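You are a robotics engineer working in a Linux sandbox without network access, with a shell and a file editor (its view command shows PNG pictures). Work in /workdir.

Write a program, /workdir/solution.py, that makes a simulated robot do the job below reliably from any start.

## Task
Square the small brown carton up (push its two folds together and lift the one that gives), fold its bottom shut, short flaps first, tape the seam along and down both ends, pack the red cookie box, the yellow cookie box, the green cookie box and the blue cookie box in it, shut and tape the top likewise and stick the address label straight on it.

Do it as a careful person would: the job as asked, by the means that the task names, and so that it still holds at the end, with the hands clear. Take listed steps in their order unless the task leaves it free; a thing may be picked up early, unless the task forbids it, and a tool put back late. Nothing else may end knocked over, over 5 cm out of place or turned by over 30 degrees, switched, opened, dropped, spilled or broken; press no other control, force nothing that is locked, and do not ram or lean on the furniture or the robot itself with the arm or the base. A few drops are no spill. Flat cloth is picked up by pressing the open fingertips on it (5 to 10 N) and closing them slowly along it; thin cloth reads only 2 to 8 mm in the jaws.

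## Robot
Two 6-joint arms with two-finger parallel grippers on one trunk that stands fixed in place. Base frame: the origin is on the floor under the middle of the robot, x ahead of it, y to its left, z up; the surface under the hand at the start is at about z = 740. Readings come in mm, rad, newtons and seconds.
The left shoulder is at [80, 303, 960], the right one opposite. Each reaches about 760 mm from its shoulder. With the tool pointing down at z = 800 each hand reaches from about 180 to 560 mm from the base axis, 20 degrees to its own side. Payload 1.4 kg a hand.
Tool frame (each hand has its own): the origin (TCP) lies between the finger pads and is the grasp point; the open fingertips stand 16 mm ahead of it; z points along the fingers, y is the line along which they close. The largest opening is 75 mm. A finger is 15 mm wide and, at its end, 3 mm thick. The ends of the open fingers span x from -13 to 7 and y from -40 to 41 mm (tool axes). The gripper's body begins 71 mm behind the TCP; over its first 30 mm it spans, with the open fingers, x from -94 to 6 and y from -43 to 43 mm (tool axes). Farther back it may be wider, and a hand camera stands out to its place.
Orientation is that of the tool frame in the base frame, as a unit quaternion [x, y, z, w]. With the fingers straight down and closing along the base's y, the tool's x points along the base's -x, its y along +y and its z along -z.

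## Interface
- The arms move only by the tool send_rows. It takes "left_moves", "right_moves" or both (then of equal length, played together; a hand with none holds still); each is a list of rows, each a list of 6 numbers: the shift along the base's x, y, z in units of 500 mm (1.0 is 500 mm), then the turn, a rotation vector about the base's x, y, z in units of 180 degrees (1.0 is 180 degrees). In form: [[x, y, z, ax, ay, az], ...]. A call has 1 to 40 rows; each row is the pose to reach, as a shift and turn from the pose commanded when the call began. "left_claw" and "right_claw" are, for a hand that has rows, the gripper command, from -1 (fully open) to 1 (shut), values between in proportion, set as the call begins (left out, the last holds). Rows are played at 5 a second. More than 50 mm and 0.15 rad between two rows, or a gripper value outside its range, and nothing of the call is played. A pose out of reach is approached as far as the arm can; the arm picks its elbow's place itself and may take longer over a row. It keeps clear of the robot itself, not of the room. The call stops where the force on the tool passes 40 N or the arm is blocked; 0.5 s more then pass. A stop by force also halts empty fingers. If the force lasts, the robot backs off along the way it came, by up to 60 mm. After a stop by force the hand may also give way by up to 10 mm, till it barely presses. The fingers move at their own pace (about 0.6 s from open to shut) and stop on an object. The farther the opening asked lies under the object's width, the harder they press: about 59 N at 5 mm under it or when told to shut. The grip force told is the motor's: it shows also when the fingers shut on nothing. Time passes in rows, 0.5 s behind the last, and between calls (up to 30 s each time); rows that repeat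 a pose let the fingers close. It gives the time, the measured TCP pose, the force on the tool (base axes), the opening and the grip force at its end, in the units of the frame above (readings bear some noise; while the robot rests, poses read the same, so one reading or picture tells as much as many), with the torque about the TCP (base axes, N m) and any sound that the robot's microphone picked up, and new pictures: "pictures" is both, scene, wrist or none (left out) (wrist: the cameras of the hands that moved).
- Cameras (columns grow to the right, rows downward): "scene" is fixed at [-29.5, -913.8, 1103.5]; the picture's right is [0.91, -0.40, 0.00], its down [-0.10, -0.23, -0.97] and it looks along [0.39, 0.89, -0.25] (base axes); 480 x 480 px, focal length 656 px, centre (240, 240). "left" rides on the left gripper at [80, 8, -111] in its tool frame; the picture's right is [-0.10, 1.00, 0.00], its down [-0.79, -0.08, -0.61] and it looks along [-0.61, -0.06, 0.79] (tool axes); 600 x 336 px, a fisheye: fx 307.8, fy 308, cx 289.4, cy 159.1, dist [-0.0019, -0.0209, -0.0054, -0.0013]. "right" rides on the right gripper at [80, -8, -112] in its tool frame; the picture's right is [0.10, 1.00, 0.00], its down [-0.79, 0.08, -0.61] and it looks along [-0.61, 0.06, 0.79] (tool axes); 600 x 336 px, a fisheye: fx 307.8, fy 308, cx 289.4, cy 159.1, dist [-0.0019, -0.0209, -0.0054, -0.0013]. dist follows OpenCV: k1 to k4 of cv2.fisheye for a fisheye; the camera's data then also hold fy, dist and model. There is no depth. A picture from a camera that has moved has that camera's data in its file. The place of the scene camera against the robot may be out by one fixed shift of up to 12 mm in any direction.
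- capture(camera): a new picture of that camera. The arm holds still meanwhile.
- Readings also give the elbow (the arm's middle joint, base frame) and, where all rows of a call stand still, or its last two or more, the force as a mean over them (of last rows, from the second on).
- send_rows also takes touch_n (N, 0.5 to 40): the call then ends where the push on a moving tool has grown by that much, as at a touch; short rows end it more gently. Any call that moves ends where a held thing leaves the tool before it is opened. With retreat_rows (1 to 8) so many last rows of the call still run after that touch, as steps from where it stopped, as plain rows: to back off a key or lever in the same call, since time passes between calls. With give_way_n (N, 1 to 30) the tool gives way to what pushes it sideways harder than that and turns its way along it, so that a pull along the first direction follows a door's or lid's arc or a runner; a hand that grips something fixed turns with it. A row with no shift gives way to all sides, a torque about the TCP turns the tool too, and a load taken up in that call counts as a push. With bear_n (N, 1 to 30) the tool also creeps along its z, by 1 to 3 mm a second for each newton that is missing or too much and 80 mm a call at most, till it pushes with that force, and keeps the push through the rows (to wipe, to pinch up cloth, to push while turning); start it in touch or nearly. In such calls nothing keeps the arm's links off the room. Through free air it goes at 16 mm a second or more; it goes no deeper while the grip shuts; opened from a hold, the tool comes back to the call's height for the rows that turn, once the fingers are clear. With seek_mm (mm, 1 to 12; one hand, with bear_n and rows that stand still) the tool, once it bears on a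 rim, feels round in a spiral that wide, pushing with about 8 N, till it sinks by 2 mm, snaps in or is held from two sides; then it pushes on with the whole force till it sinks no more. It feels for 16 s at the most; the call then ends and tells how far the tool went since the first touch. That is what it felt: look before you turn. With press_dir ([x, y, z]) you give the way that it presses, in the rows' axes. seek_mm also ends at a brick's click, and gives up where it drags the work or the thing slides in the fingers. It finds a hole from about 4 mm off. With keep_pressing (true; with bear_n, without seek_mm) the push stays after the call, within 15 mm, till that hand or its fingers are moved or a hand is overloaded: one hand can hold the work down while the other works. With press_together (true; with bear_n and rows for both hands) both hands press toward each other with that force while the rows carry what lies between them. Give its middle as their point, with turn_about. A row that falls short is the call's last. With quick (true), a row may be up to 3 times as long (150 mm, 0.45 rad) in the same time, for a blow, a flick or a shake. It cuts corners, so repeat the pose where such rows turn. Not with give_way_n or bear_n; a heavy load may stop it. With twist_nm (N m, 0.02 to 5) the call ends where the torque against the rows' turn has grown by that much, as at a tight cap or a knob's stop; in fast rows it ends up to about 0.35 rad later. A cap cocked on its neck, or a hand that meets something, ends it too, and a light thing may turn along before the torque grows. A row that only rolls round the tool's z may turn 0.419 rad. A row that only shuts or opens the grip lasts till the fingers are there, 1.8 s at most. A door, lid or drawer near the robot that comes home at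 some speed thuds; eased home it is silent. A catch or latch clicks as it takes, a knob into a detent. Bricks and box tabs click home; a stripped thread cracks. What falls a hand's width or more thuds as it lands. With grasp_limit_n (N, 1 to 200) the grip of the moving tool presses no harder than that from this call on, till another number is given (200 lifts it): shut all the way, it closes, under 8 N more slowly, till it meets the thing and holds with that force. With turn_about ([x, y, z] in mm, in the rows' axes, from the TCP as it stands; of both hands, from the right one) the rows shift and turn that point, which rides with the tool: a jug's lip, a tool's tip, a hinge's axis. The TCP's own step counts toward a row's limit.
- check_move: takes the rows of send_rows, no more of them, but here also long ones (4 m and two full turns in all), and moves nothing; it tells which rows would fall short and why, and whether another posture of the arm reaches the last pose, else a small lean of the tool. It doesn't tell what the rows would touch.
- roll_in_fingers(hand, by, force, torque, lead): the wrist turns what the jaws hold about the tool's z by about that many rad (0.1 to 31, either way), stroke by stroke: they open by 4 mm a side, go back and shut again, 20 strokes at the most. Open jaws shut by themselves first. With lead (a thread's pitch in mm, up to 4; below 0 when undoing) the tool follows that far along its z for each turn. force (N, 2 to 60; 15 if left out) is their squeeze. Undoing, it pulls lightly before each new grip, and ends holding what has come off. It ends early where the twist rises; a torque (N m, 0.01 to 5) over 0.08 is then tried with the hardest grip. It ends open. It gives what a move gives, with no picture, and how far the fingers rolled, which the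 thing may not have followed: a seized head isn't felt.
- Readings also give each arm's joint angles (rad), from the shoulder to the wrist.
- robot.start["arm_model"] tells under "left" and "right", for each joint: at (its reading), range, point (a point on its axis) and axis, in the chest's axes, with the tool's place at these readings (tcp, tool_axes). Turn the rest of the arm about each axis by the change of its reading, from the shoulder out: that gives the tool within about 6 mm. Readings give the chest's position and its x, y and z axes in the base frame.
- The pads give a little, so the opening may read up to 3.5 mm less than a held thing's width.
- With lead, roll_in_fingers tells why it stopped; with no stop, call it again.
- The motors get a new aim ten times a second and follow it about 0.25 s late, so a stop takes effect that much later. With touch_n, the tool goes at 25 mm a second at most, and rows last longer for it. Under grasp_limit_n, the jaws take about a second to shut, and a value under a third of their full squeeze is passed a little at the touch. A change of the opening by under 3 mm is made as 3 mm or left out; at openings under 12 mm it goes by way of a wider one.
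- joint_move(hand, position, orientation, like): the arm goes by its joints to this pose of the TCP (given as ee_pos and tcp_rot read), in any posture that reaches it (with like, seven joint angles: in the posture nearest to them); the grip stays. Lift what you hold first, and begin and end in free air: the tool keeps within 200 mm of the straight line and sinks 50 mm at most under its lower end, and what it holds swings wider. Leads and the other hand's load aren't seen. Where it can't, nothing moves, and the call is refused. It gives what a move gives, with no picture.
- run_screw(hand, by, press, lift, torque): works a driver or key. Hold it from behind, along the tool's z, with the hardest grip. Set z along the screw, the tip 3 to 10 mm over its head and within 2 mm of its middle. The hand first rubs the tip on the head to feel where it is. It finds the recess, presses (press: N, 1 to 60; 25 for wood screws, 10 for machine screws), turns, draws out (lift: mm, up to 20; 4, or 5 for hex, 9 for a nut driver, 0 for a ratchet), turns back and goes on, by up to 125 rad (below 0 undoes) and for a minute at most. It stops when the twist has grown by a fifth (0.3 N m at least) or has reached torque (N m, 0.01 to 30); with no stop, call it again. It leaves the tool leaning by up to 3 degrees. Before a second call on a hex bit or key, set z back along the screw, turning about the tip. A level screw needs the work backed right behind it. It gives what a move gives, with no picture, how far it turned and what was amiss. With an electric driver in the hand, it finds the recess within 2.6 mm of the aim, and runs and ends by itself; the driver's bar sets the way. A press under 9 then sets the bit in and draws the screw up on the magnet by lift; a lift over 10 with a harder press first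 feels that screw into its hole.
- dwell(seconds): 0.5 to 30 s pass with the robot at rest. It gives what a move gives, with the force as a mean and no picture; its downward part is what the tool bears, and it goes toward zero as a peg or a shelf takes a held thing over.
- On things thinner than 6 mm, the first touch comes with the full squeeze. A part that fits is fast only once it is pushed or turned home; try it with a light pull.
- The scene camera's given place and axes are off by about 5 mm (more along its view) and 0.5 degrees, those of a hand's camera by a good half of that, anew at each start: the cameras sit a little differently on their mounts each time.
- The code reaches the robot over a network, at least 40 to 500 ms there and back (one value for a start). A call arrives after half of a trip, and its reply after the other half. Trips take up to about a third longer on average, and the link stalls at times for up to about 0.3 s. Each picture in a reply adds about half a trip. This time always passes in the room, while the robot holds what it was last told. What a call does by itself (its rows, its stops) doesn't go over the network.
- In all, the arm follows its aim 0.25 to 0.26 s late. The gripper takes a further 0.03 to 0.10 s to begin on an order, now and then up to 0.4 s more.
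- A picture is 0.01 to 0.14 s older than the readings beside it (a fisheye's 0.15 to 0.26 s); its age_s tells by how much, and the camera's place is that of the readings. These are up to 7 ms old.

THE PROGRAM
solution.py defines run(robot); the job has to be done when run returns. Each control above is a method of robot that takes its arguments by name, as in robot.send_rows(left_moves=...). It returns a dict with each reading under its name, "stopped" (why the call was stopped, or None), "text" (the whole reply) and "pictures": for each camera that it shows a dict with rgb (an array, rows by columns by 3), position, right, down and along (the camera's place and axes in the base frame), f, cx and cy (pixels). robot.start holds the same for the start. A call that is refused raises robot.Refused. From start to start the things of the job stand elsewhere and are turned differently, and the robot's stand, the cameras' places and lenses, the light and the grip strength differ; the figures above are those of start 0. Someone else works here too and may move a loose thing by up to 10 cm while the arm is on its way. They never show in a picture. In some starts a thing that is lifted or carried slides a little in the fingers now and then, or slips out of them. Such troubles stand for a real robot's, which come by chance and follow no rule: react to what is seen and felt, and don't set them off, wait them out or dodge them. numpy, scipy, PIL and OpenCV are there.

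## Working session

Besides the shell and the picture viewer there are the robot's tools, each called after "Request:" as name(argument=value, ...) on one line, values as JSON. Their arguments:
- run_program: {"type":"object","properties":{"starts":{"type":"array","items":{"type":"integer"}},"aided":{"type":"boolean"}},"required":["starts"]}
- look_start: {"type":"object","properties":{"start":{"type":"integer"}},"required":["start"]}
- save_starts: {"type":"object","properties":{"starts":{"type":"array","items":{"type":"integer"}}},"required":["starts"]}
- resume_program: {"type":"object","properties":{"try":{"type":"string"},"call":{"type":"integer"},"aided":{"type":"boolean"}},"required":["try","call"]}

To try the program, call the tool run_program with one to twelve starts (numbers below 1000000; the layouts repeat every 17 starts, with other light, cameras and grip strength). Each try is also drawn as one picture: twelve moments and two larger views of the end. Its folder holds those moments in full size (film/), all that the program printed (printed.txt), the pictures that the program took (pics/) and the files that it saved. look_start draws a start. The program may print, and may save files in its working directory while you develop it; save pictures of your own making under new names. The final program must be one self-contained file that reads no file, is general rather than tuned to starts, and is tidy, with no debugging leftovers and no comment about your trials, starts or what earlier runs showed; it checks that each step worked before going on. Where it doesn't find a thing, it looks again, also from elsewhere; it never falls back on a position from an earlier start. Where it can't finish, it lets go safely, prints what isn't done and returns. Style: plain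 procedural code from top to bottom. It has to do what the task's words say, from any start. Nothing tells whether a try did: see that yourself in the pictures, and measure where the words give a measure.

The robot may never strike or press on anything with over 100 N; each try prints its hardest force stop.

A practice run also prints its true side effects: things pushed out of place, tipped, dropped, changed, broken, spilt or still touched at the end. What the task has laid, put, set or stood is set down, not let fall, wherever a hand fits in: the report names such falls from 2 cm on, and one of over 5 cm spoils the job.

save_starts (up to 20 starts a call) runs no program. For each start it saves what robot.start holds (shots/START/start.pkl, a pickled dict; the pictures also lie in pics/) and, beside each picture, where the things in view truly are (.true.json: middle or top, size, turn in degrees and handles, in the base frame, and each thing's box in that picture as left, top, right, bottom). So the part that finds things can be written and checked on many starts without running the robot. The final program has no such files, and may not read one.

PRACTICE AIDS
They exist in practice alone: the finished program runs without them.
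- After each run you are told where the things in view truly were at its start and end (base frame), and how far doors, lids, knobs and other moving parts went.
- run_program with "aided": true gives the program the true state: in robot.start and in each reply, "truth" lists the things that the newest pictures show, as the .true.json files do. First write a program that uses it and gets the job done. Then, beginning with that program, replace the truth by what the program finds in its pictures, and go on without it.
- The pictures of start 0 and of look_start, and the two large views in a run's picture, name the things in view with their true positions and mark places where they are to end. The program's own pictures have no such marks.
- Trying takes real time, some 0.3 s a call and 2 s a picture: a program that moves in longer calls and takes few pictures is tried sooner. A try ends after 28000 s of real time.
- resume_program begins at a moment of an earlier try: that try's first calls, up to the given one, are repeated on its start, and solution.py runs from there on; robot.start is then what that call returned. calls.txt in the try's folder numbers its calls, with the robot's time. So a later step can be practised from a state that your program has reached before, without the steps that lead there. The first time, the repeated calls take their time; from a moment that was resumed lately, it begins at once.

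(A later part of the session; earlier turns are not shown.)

```bash
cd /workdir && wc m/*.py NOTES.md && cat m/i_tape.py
```

```text
  201  1010  6448 m/a_geo.py
  223  1274  9544 m/b_arm.py
  208  1492 10476 m/c_eye.py
  184  1266  9303 m/d_find.py
   58   424  2695 m/e_pose.py
  102   537  4378 m/f_cookie.py
  153  1086  7732 m/g_open.py
  135   749  5886 m/h_flaps.py
  146   789  6326 m/i_tape.py
    5    35   305 m/z_run.py
   74  2553 14729 NOTES.md
 1489 11215 77822 total
# ---------------------------------------------------------------- taping

def on_gun(place, grip):
    """Pose of the hand that has this grip on the lying gun."""
    return spot(place, *grip[0][:2], 29), rz(place[2]) @ grip[1]


def taping_grip():
    return vec(-40, -18, 0), ori(180, 10 if CARTON['rim'] > 150 else 6)


def grip_fits(place, grip, spare):
    pose = on_gun(place, grip)
    return fits('right', (pose, above(pose, 55)), 60, ('gun',), spare, spare)


def gun_room(place, zone=()):
    """Distance of the lying gun from all other things and from the boxes of a zone."""
    balls = carried((spot(place, up=29), rz(place[2])), GUN_BALLS)
    gaps = [(box_distance(balls[:, :3], box) - balls[:, 3]).min() for box in around('gun') + list(zone)]
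    return min(gaps + [on_table(vec(*spot(place, u, n)[:2], 0)) + 20 for u, n in ((0, 0), (120, -40))])


def gun_places(near, zone=()):
    """Free places at which the right hand can grip the gun for taping, those near a place first."""
    places = np.random.default_rng(0).uniform((200, -620, -180), (600, -100, 180), (5000, 3))
    off = np.abs(wrap(places[:, 2] - yaw_of((places[:, :2] - shoulder('right')[:2]).T)))
    places = places[(off > 60) & (off < 135)]
    for place in places[np.argsort(length(places[:, :2] - near[:2]) + np.abs(wrap(places[:, 2] - near[2])))]:
        if gun_room(place, zone) > 18 and grip_fits(place, taping_grip(), 9):
            yield place


def gun_drag(start, goal):
    """Poses in which the right hand drags the gun by its handle from start to goal; None if it cannot."""
    step = vec(*(goal - start)[:2], wrap(goal[2] - start[2]))
    way = [start + step * s for s in np.linspace(0, 1, 10)]
    if min(gun_room(place) for place in way[1:-1]) > min(12, gun_room(start) - 2, gun_room(goal) - 2):
        for pitch in (10, 0, 20, -10, 30, -20, 40):
            poses = [on_gun(place, (vec(pitch * .8 - 82, -18, 0), ori(0, pitch))) for place in way]
            if fits('right', poses + [above(poses[0], 55), above(poses[-1], 55)], 60, ('gun',), 6):
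                return poses
    return None


def grasp_gun(seat):
    """Shut the right hand on the gun's handle; False if the gun has moved or was missed."""
    before = PLACE['gun']
    travel('right', above(on_gun(before, seat), 55), jaw=60, hold=1)
    if not confirm('gun', [look('right')], before) or length((PLACE['gun'] - before)[:2]) > 20:
        return False
    pose = on_gun(PLACE['gun'], seat)
    go('right', above(pose, 35), pose, step=12, hold=1)
    if 17 < grip('right', 0) < 27:
        return True
    leave_gun()
    return False


def leave_gun():
    grip('right', 60)
    drop_load('right')
    go('right', above(aim('right'), 55))


def drag_gun(poses, goal):
    place = PLACE['gun']
    if grasp_gun(((poses[0][0] - spot(place, up=29)) @ rz(place[2]), rz(-place[2]) @ poses[0][1])):
        go('right', *[pushing('right', above(pose, 2), (pose[0], 2 * Z)) for pose in poses], step=15, turn=5, hold=2)
        put('gun', goal)
        leave_gun()
        log('dragged gun', goal, truth('gun'))  #D


def take_gun():
    """Take the gun up with the taping grip, first turning it on the table so that the wrist can."""
    for _ in range(6):
        place = sight('gun')
        if not grip_fits(place, taping_grip(), 3):
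            plan = next(((poses, goal) for goal in gun_places(place) for poses in [gun_drag(place, goal)] if poses), None)
            if plan is None:
                break
            drag_gun(*plan)
        elif grasp_gun(taping_grip()):
            hold_gun(taping_grip())
            GUN['taken'] = PLACE['gun']
            del SOLID['gun']
            go('right', gun_pose(spot(PLACE['gun'], *ROLLER[:2], 85), rz(PLACE['gun'][2])), step=12, hold=1)
            gunstate('lifted')  #D
            return
    raise RuntimeError('the tape gun could not be taken')


def taping_pose(place, along, height, lift, push=0, press=0):
    """The gun rolling to the left, its roller this far along the seam and this high over it."""
    return gun_pose(spot(place, -along, 0, CARTON['rim'] + 3 + height), gun_axes(place[2] + 180, lift),
                    -push * heading(place[2]) - press * Z)


def steady_pose(place, press, pull=0):
    """The left fingers on the taped seam, behind the gun."""
    point = spot(place, 35, -5, CARTON['rim'] + 4)
    return pushing('left', tip(point, ori(-15, 36)), (point, heading(place[2]) * pull - press * Z))


def tape_seam():
    """Roll the tape up the right end wall, along the seam and down the left one, and cut it."""
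    place = CARTON['place']

    def roll(holder, *path, **options):
        move(*[{'right': taping_pose(place, *point), 'left': holder(.7 * point[3])} for point in path], **{'step': 5, 'hold': 1, **options})
        gunstate(path[-1])  #D

    def on_lid(pull):
        return lid_pose(place, -50, 14, pull=pull)

    def behind_gun(pull):
        return steady_pose(place, 10, pull)

    travel('right', taping_pose(place, -150, -52, 78), hold=1)
    gunstate('before')  #D
    look('left'), look('right')  #D
    roll(on_lid, (-125, -52, 78, 0), (-114.5, -52, 78, 4.5), hold=9)
    roll(on_lid, (-114.5, -30, 70, 4.5), (-114.5, -12, 63, 4.5))
    roll(on_lid, (-114.5, 0, 62, 4), (-113, 6, 58, 3, 2), (-109, 10, 56, 2, 4), (-95, 11.5, 56, 0, 6))
    roll(on_lid, (-55, 11.5, 56, 0, 6))
    look('left')  #D
    go('left', lid_pose(place, -50, 0), above(lid_pose(place, -70, 0), 30), above(lid_pose(place, -230, 0), 60))
    gunstate('left off')  #D
    travel('left', pose_at('left', np.radians([10, -25, 90, 55, 90, 0])), jaw=40)
    for along, lift in ((10, 48), (90, 36)):
        go('right', taping_pose(place, along, 11.5, lift, 0, 6), step=8, hold=1)
        gunstate(along)  #D
    travel('left', above(steady_pose(place, 0), 30))
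    go('left', steady_pose(place, 10), step=10, hold=1)
    roll(behind_gun, (94, 11.5, 36, 0, 5), (98, 11.5, 36, 0, 1.5))
    roll(behind_gun, (110, 8, 35, 0, .5), (117, -3, 34, 0), (117, -12, 33, 0), (114.5, -12, 32, -4))
    roll(behind_gun, (114.5, -32, 30, -4))
    roll(behind_gun, (114.5, -55, 28, -4))
    for lift in (38, 44, 50, 56):
        roll(behind_gun, (114.5, -55, lift, -4), hold=4)
        if 'snap' in NOW['heard']:
            break
    roll(behind_gun, (114.5, -55, lift, 0), (135, -55, lift, 0))
```

```bash
cd /workdir && cat m/b_arm.py
```

```text
# ---------------------------------------------------------------- moving
# All poses are true ones: the joint offsets that the cameras find are taken out on the way to the robot.

ROBOT = {}
NOW = {}
ARM = {}
PLACE = {}
SOLID = {}
CARTON = {}
GUN = {}
ROOM = {}


def ask(control, **arguments):
    reply = getattr(ROBOT['link'], control)(**arguments)
    NOW.update(reply, heard=reply.get('heard') or '')
    return reply


def begin(robot):
    ROBOT['link'] = robot
    for store in (NOW, ARM, PLACE, SOLID, CARTON, GUN, ROOM):
        store.clear()
    NOW.update(robot.start)
    for hand in HANDS:
        ARM[hand] = dict(offset=np.zeros(6), base=np.zeros(3), mount=np.zeros(6), load=np.zeros((0, 4)), holds=False)
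        rest(hand)
    SOLID['table'] = [block((0, 0, 0), (0, 0, -200), (4000, 4000, 400))]
    SOLID['trunk'] = [block((0, 0, 0), (0, 0, 100), (350, 1000, 80)), block((0, 0, 0), (10, 0, 600), (100, 90, 1000))]


def read_joints(hand):
    return np.delete(NOW[hand + '_joint angles'], 2)


def pose_at(hand, q):
    p, R = frames(hand, q + ARM[hand]['offset'])[-1]
    return p + ARM[hand]['base'], R


def where(hand):
    return pose_at(hand, read_joints(hand))


def aim(hand):
    return ARM[hand]['aim'][:2]


def opening(hand):
    return NOW[hand + '_opening']


def joints(hand, pose):
    return solve(hand, pose[0] - ARM[hand]['base'], pose[1]) - ARM[hand]['offset']


def slack(hand, pose):
    """Degrees that the tightest joint has left at this pose."""
    q = joints(hand, pose)
    return np.degrees(np.minimum(q - LOW, HIGH - q).min())


def rest(hand):
    """Take the measured pose as the commanded one, as the robot does after a stop."""
    sent = vec(*NOW[hand + '_ee_pos']), Rotation.from_quat(NOW[hand + '_tcp_rot']).as_matrix(), 0
    ARM[hand].update(sent=sent, aim=where(hand) + (0,), drift=np.zeros(6))


def pushing(hand, pose, *loads):
    """The pose with the preload at which the soft joints exert these (point, force) loads."""
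    links = frames(hand, joints(hand, pose) + ARM[hand]['offset'])
    torque = [sum(np.cross(at - ARM[hand]['base'] - p, force) for at, force in loads) @ R[:, k]
              for (p, R), k in zip(links, JOINT_AXES)]
    return pose[0], pose[1], torque * senses(hand) / STIFFNESS


def pieces(starts, ends, step, turn):
    """Cut the moves of the hands into equally many pieces of at most step mm and turn degrees."""
    count = max(max(length(ends[h][0] - starts[h][0]) / step,
                    np.degrees(length(rotvec(ends[h][1] @ starts[h][1].T))) / turn) for h in ends)
    return [{h: between(starts[h], ends[h], s) for h in ends} for s in np.linspace(0, 1, int(count) + 2)[1:]]


def move(*goals, step=35, turn=7, hold=0, jaws=None, **options):
    """Go straight through the goals, each a {hand: pose}, leading the joints by their friction.

    Raises RuntimeError if the robot stops on the way, except where open fingers merely part from a thing.
    """
    for h in jaws or {}:
        ARM[h]['holds'] = False
    last = {h: ARM[h]['aim'] for h in goals[0]}
    sent = {h: ARM[h]['sent'] for h in last}
    before = {h: joints(h, last[h]) + last[h][2] for h in last}
    rows, reached = [], []
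    for goal in goals:
        goal = {h: (tuple(pose) + (0,))[:3] for h, pose in goal.items()}
        for piece in pieces(last, goal, step, turn):
            raw = {}
            for h, pose in piece.items():
                if slack(h, pose) < -6:
                    log('REACH', h, pose[0], np.degrees(joints(h, pose)))  #D
                    raise RuntimeError(f'a pose lies out of the {h} arm\'s reach')
                watch(h, pose)  #D
                q = joints(h, pose) + pose[2]
                ARM[h]['drift'] = np.clip(ARM[h]['drift'] + (q - before[h]) / np.radians(.2), -1, 1)
                before[h] = q
                raw[h] = frames(h, np.clip(q + FRICTION * ARM[h]['drift'], LOW + .01, HIGH - .01))[-1] + (0,)
            rows += pieces(sent, raw, 48, 8.3)
            sent = raw
        last = goal
        reached.append(len(rows))
    rows += rows[-1:] * hold
    orders = dict(options, **{h + '_claw': float(1 - width / 37.5) for h, width in (jaws or {}).items()})
    for first in range(0, len(rows), 40):
        part = rows[first:first + 40]
        for h in last:
            p, R, _ = ARM[h]['sent']
            orders[h + '_moves'] = [np.r_[(row[h][0] - p) / 500, rotvec(row[h][1] @ R.T) / np.pi].tolist() for row in part]
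        reply = ask('send_rows', **orders)
        if reply['stopped'] or 'out of reach' in reply['text']:
            for h in last:
                rest(h)
            parted = re.search(r'row (\d+) \((\w+) hand\): the held thing left', reply['stopped'] or '')
            if parted and not ARM[parted[2]]['holds']:
                return move(*goals[np.searchsorted(reached[:-1], first + int(parted[1])):], step=step, turn=turn, hold=hold, **options)
            raise RuntimeError(f'a move was stopped ({reply["stopped"] or "out of reach"})')
        for h in last:
            ARM[h].update(sent=part[-1][h], aim=last[h])


def go(hand, *poses, jaw=None, **options):
    move(*[{hand: pose} for pose in poses], jaws=None if jaw is None else {hand: jaw}, **options)


def shift(hand, by, **options):
    go(hand, (aim(hand)[0] + by, aim(hand)[1]), **options)


def grip(hand, width, force=200):
    """Set the jaws where the hand stands; gives the opening that they come to."""
    ask('send_rows', **{hand + '_moves': [[0.] * 6] * 4, hand + '_claw': float(1 - width / 37.5)}, grasp_limit_n=force)
    ARM[hand]['holds'] = width == 0
    return opening(hand)


def body(hand, q, width=None):
    """Balls of the upper arm, of the forearm, and of the hand with what it holds."""
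    links = [(p + ARM[hand]['base'], R) for p, R in frames(hand, q + ARM[hand]['offset'])]
    tool = np.r_[hand_balls(opening(hand) if width is None else width), ARM[hand]['load']]
    return arm_balls(links) + (carried(links[-1], tool),)


def clearance(hand, q, width=None, ignore=()):
    """Least distance of the arm from all that is known, for one set of joint angles or many."""
    upper, fore, tool = body(hand, q, width)
    balls = np.concatenate([fore, tool], -2)
    gaps = [ball_gap(tool, upper)]
    if 'arm' not in ignore:
        other = np.concatenate(body(OTHER[hand], joints(OTHER[hand], aim(OTHER[hand]))))
        gaps.append(ball_gap(np.concatenate([upper, balls], -2), other) - 25)
    for name in set(SOLID) - set(ignore):
        gaps += [(box_distance(balls[..., :3], box) - balls[..., 3]).min(-1) for box in SOLID[name]]
    return np.min(gaps, 0)


def fits(hand, poses, width, ignore=(), room=5, spare=4):
    """Whether the arm reaches all these poses and is clear there."""
    return (all(slack(hand, pose) > spare for pose in poses)
            and clearance(hand, np.array([joints(hand, pose) for pose in poses]), width, ignore).min() > room)


def route(hand, start, goal, width, room):
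    """Joint-space corners of a way that keeps room mm clear, or less near its ends; None if there is none."""
    ends = [(pose_at(hand, q)[0], q, clearance(hand, q, width)) for q in (start, goal)]

    def free(a, b):
        way = np.linspace(a, b, 3 + int(np.abs((b - a) * (2, 2, 2, 1, 1, .6)).max() / .06))
        p = pose_at(hand, way)[0]
        need = np.min([gap - 1.5 + .12 * (length(p - at) + 40 * length(way - q)) for at, q, gap in ends], 0)
        return all((clearance(hand, way[k::4], width) > np.minimum(need[k::4], room)).all() for k in range(min(4, len(way))))

    if free(start, goal):
        return [goal]
    dice = np.random.default_rng(0)
    vias = [joints(hand, (p + Z * up - R[:, 2] * back, R)) for p, R in (pose_at(hand, start), pose_at(hand, goal))
            for up in (0, 40, 90, 150) for back in (0, 40, 90) if up or back]
    corners = np.array([start, goal, joints(hand, home(hand))])
    vias = np.r_[vias, dice.dirichlet((1, 1, .6), 300) @ corners + dice.normal(0, 1, (300, 6)) * dice.uniform(.1, .6, (300, 1))]
    vias = np.clip(vias, LOW + .06, HIGH - .06)
    vias = vias[clearance(hand, vias, width) > room]
    near_start, near_goal = [], []
    for via in vias[np.argsort(length(vias - start) + length(vias - goal))][:90]:
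        a, b = free(start, via), free(via, goal)
        if a and b:
            return [via, goal]
        for first, second in [(via, v) for v in near_goal[-4:] if a] + [(v, via) for v in near_start[-4:] if b]:
            if free(first, second):
                return [first, second, goal]
        near_start += [via] * a
        near_goal += [via] * b
    return None


def travel(hand, pose, jaw=None, **options):
    """Go to a pose by the joints, round all that is in the way."""
    start, goal = joints(hand, aim(hand)), joints(hand, pose)
    width = max(opening(hand), jaw or 0)
    corners = route(hand, start, goal, width, 28) or route(hand, start, goal, width, 12)
    if corners is None:
        log('NO WAY', hand, pose[0], why(hand, start, width), why(hand, goal, width))  #D
        raise RuntimeError(f'the {hand} arm finds no free way')
    poses = []
    for a, b in zip([start] + corners, corners):
        p = pose_at(hand, np.linspace(a, b, 9))[0]
        count = int(max(8 * length(np.diff(p, axis=0)).max() / 40, length(b - a) / .2)) + 2
        poses += [pose_at(hand, q) for q in np.linspace(a, b, count)[1:]]
    go(hand, *[p + tuple(pose[2:]) for p in poses], jaw=jaw, **{'step': 44, 'turn': 8, **options})


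def home(hand):
    return vec(300, 300 * SIDE[hand], 1010), ori(0, 15)
```

```bash
cd /workdir && cat m/e_pose.py m/h_flaps.py m/z_run.py
```

```text
# ---------------------------------------------------------------- the carton's shape, and poses of the hands

RIGHT, FAR, LEFT, NEAR = 0, 90, 180, 270
ROLLER = vec(142, -52, 0)
GUN_BALLS = np.array([(x, -18, 0, 15) for x in range(-140, -20, 22)] + [(142, -52, z, 11.5) for z in (-18, 0, 18)]
                     + [(*heading(yaw)[:2] * 34 + (35, 8), z, 22) for yaw in range(0, 360, 45) for z in (-12, 12)]
                     + [(110, -28, z, 18) for z in (-12, 12)])


def flap_point(hinge, out, fold, radius, off):
    """A point at a radius from a flap's hinge and off its inner face, and the flap's outward normal."""
    R = rz(out) @ ry(-fold)
    return hinge + R @ vec(off, 0, radius), R[:, 0]


def hinge_of(place, side, along=0):
    """A point on the upper hinge of the wall that faces side degrees off the carton's long axis."""
    long_wall = side % 180 != 0
    return spot((place[0], place[1], place[2] + side), 75 if long_wall else 100, along, CARTON['rim'] - 3 * (not long_wall))


def standing_carton(place, folds=(0, 0, 0, 0), shear=0):
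    """Walls and upper flaps, with the flaps' folds in the order of the sides 0, 90, 180 and 270."""
    boxes = []
    for k, fold in enumerate(folds):
        long_wall = k % 2
        out = place[2] + 90 * k + shear * (not long_wall)
        hinge = spot(place, up=CARTON['rim'] - 3 * (not long_wall)) + heading(place[2] + 90 * k + shear * long_wall) * (100, 75)[long_wall]
        half = (75, 100)[long_wall]
        height = hinge[2] - TABLE
        boxes.append((hinge + heading(out) * 1.5 - Z * height / 2, rz(out), vec(1.5, half, height / 2)))
        boxes.append((flap_point(hinge, out, fold, 37.5, 1.5)[0], rz(out) @ ry(-fold), vec(1.5, half - 3, 37.5)))
    return boxes


def pinch(hand, hinge, out, fold, slant, radius):
    """Pose that pinches a flap at a radius from its hinge, the fingers slanted along the flap from the hand's side."""
    R = rz(out) @ ry(-fold) @ rx(-SIDE[hand] * slant)
    return flap_point(hinge, out, fold, radius, 1.5)[0], R @ axes(-Z, Y * SIDE[hand])


def gun_axes(way, lift):
    """Axes of the upright gun that rolls toward the yaw way, its handle leading at the angle lift."""
    return rz(way) @ ry(-lift) @ np.c_[-X, Z, Y]


def gun_pose(roller, R, push=np.zeros(3)):
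    """Pose of the right hand that bears the gun with its roller here, pushing with this force."""
    origin = roller - R @ ROLLER
    pose = origin + R @ GUN['grip'][0], R @ GUN['grip'][1]
    return pushing('right', pose, (origin + R @ vec(14, -3, 0), 5 * Z), (roller, push))


def hold_gun(grip):
    GUN['grip'] = grip
    ARM['right']['load'] = np.c_[(GUN_BALLS[:, :3] - grip[0]) @ grip[1], GUN_BALLS[:, 3]]


# ---------------------------------------------------------------- folding the flaps

# Where along its hinge a flap is pinched, at what slant and at what radius.
PINCHES = {LEFT: (20, 35, 54), FAR: (-94, 68, 58)}


def set_carton(place=None, **folds):
    """Note where the carton stands now and how far the named flaps are folded."""
    if place is not None:
        CARTON['place'] = vec(*place)
    for k, name in enumerate(('right', 'far', 'left', 'near')):
        CARTON['folds'][k] = folds.get(name, CARTON['folds'][k])
    SOLID['carton'] = standing_carton(CARTON['place'], CARTON['folds'])


def felt_place(hand):
    """Where the carton stands, by how far the hand that holds it has given way."""
    (p, R), (aimed_p, aimed_R) = where(hand), aim(hand)
    turn = np.degrees(rotvec(R @ aimed_R.T)[2])
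    return vec(*(p + rz(turn) @ (spot(CARTON['place']) - aimed_p))[:2], CARTON['place'][2] + turn)


def holding(hand, side, place, fold=0):
    along, slant, radius = PINCHES[side]
    return pinch(hand, hinge_of(place, side, along), place[2] + side, fold, slant, radius)


def hold_flap(hand, side, width, off=0):
    """Pinch an upright flap that may stand this far off its square place, and draw it there."""
    pose = holding(hand, side, CARTON['place'])
    first = pose[0] + heading(CARTON['place'][2] + side) * off, pose[1]
    travel(hand, above(behind(first, 25), 35), jaw=width)
    go(hand, first, step=15, hold=1)
    grip(hand, 0)
    go(hand, pose, step=8, hold=2)
    if not .4 < opening(hand) < 10:
        raise RuntimeError('the fingers missed a flap')
    state('holds')  #D


def leave_flap(hand):
    grip(hand, 14)
    go(hand, above(behind(aim(hand), 55), 5), step=20)


def fold_flap(hand, side, along, yaw, pitch, roll, torque, beyond=()):
    """Push a flap flat with the pad of the outer finger while the other hand holds the carton.

    With angles beyond, the flap is bent on into the carton and let go, so that it stays down.
    """
    holder = OTHER[hand]
    hold = aim(holder)

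    def poses(fold, radius, push=0, off=0, width=75):
        place = felt_place(holder)
        point, normal = flap_point(hinge_of(place, side, along), place[2] + side, fold, radius, 3 + off)
        steep = np.interp(fold, (90, 150), (1, .55))
        R = ori(place[2] + yaw, pitch * steep, roll * steep)
        force = -push / radius * normal
        return {hand: pushing(hand, tip(point + np.sign(roll) * width / 2 * R[:, 1], R), (point, force)),
                holder: pushing(holder, hold, (point, force * (-1, -1, 0)), (hold[0], -2.5 * Z))}

    def felt_fold():
        place, (p, R) = felt_place(holder), where(hand)
        arm = (p + R @ vec(0, -37.5 * np.sign(roll), 16) - hinge_of(place, side)) @ rz(place[2] + side)
        log('   r', np.hypot(arm[0], arm[2]), place)  #D
        return np.degrees(np.arctan2(-arm[0], arm[2])) + 3

    travel(hand, above(poses(0, 45, off=22)[hand], 50), jaw=75)
    move(poses(0, 45, off=12), step=20, hold=1)
    fold = 0
    for _ in range(14):
        move(poses(fold, np.interp(fold, (0, 50, 90), (47, 56, 48)), torque), step=6, hold=1)
        felt = felt_fold()
        state((fold, round(felt), round(torque)))  #D
        if felt > 85:
            break
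        torque, fold = np.clip(torque + 4 * (fold - felt), 100, 500), round(np.clip(felt + 20, 20, 90))
    else:
        raise RuntimeError('a flap did not fold')
    if beyond:
        for width in (45, 15):
            move(poses(92, 48, 190, width=width), jaws={hand: width}, step=8, hold=1)
        move(*[poses(fold, 46, 210, width=15) for fold in beyond], step=8, hold=12)
        state('over')  #D
        move(*[poses(fold, 48, width=15) for fold in (125, 105, 85)], step=15)
        go(hand, above(aim(hand), 90))
        state('left it')  #D


def lid_pose(place, along, press, roll=0, width=56, pitch=56, pull=0):
    """The left fingers on the two long flaps; with a roll, the one on the far flap is higher."""
    R = ori(place[2], pitch, roll)
    point = spot(place, along, -28, CARTON['rim'] + 4) + R[:, 1] * width / 2
    return pushing('left', tip(point, R), (point, heading(place[2]) * pull - press * Z))


def fold_shut():
    """Fold the short flaps and then the long ones, which the left hand keeps down."""
    hold_flap('left', LEFT, 75, 13 * ARM['right']['holds'])
    if ARM['right']['holds']:
        leave_flap('right')
    start, place = CARTON['place'], vec(422, 5 if CARTON['rim'] > 150 else -20, -85)
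    go('left', *[holding('left', LEFT, start + (place - start) * s) for s in np.linspace(0, 1, 5)], step=15, turn=4, hold=1)
    set_carton(place)
    state('dragged')  #D
    beyond = (110, 130, 150) if CARTON['rim'] > 150 else (110, 133)
    fold_flap('right', RIGHT, 0, 90, 15, 25, 190, beyond)
    set_carton(right=75)
    hold_flap('right', FAR, 40)
    leave_flap('left')
    fold_flap('left', LEFT, 15, 90, 15, -25, 190, beyond)
    set_carton(left=75)
    place = felt_place('right')
    point = spot(place, 0, -25, CARTON['rim'] - 2)
    press = pushing('left', tip(point, ori(place[2] + 90, 28)), (point, -2 * Z))
    travel('left', above(press, 60), jaw=75)
    go('left', press, step=12, hold=1)
    state('pressed')  #D
    for fold in (25, 58):
        pose = holding('right', FAR, CARTON['place'], fold)
        go('right', pushing('right', pose, (pose[0], -2 * Z)), step=10, hold=1)
        state(fold)  #D
    set_carton(right=88, left=88, far=58)
    go('left', above(press, 85))
    fold_flap('left', NEAR, -45, 0, 24, 25, 290)
    place = felt_place('right')
    leave_flap('right')
    state('right off')  #D
    for press, roll, width, pitch in ((10, 12, 70, 26), (13, 5, 62, 34), (14, 0, 56, 56)):
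        go('left', lid_pose(place, -50, press, roll, width, pitch), jaw=width, step=6, turn=4, hold=1)
        state(roll)  #D
    set_carton(place, right=90, far=90, left=90, near=90)


STEPS = [('finding the things', survey), ('laying the carton straight', lay_flat_straight),
         ('squaring the carton up', square_up), ('standing it bottom up', stand_on_its_top),
         ('folding its bottom shut', fold_shut), ('taking the tape gun', take_gun), ('taping the bottom', tape_seam)]
```

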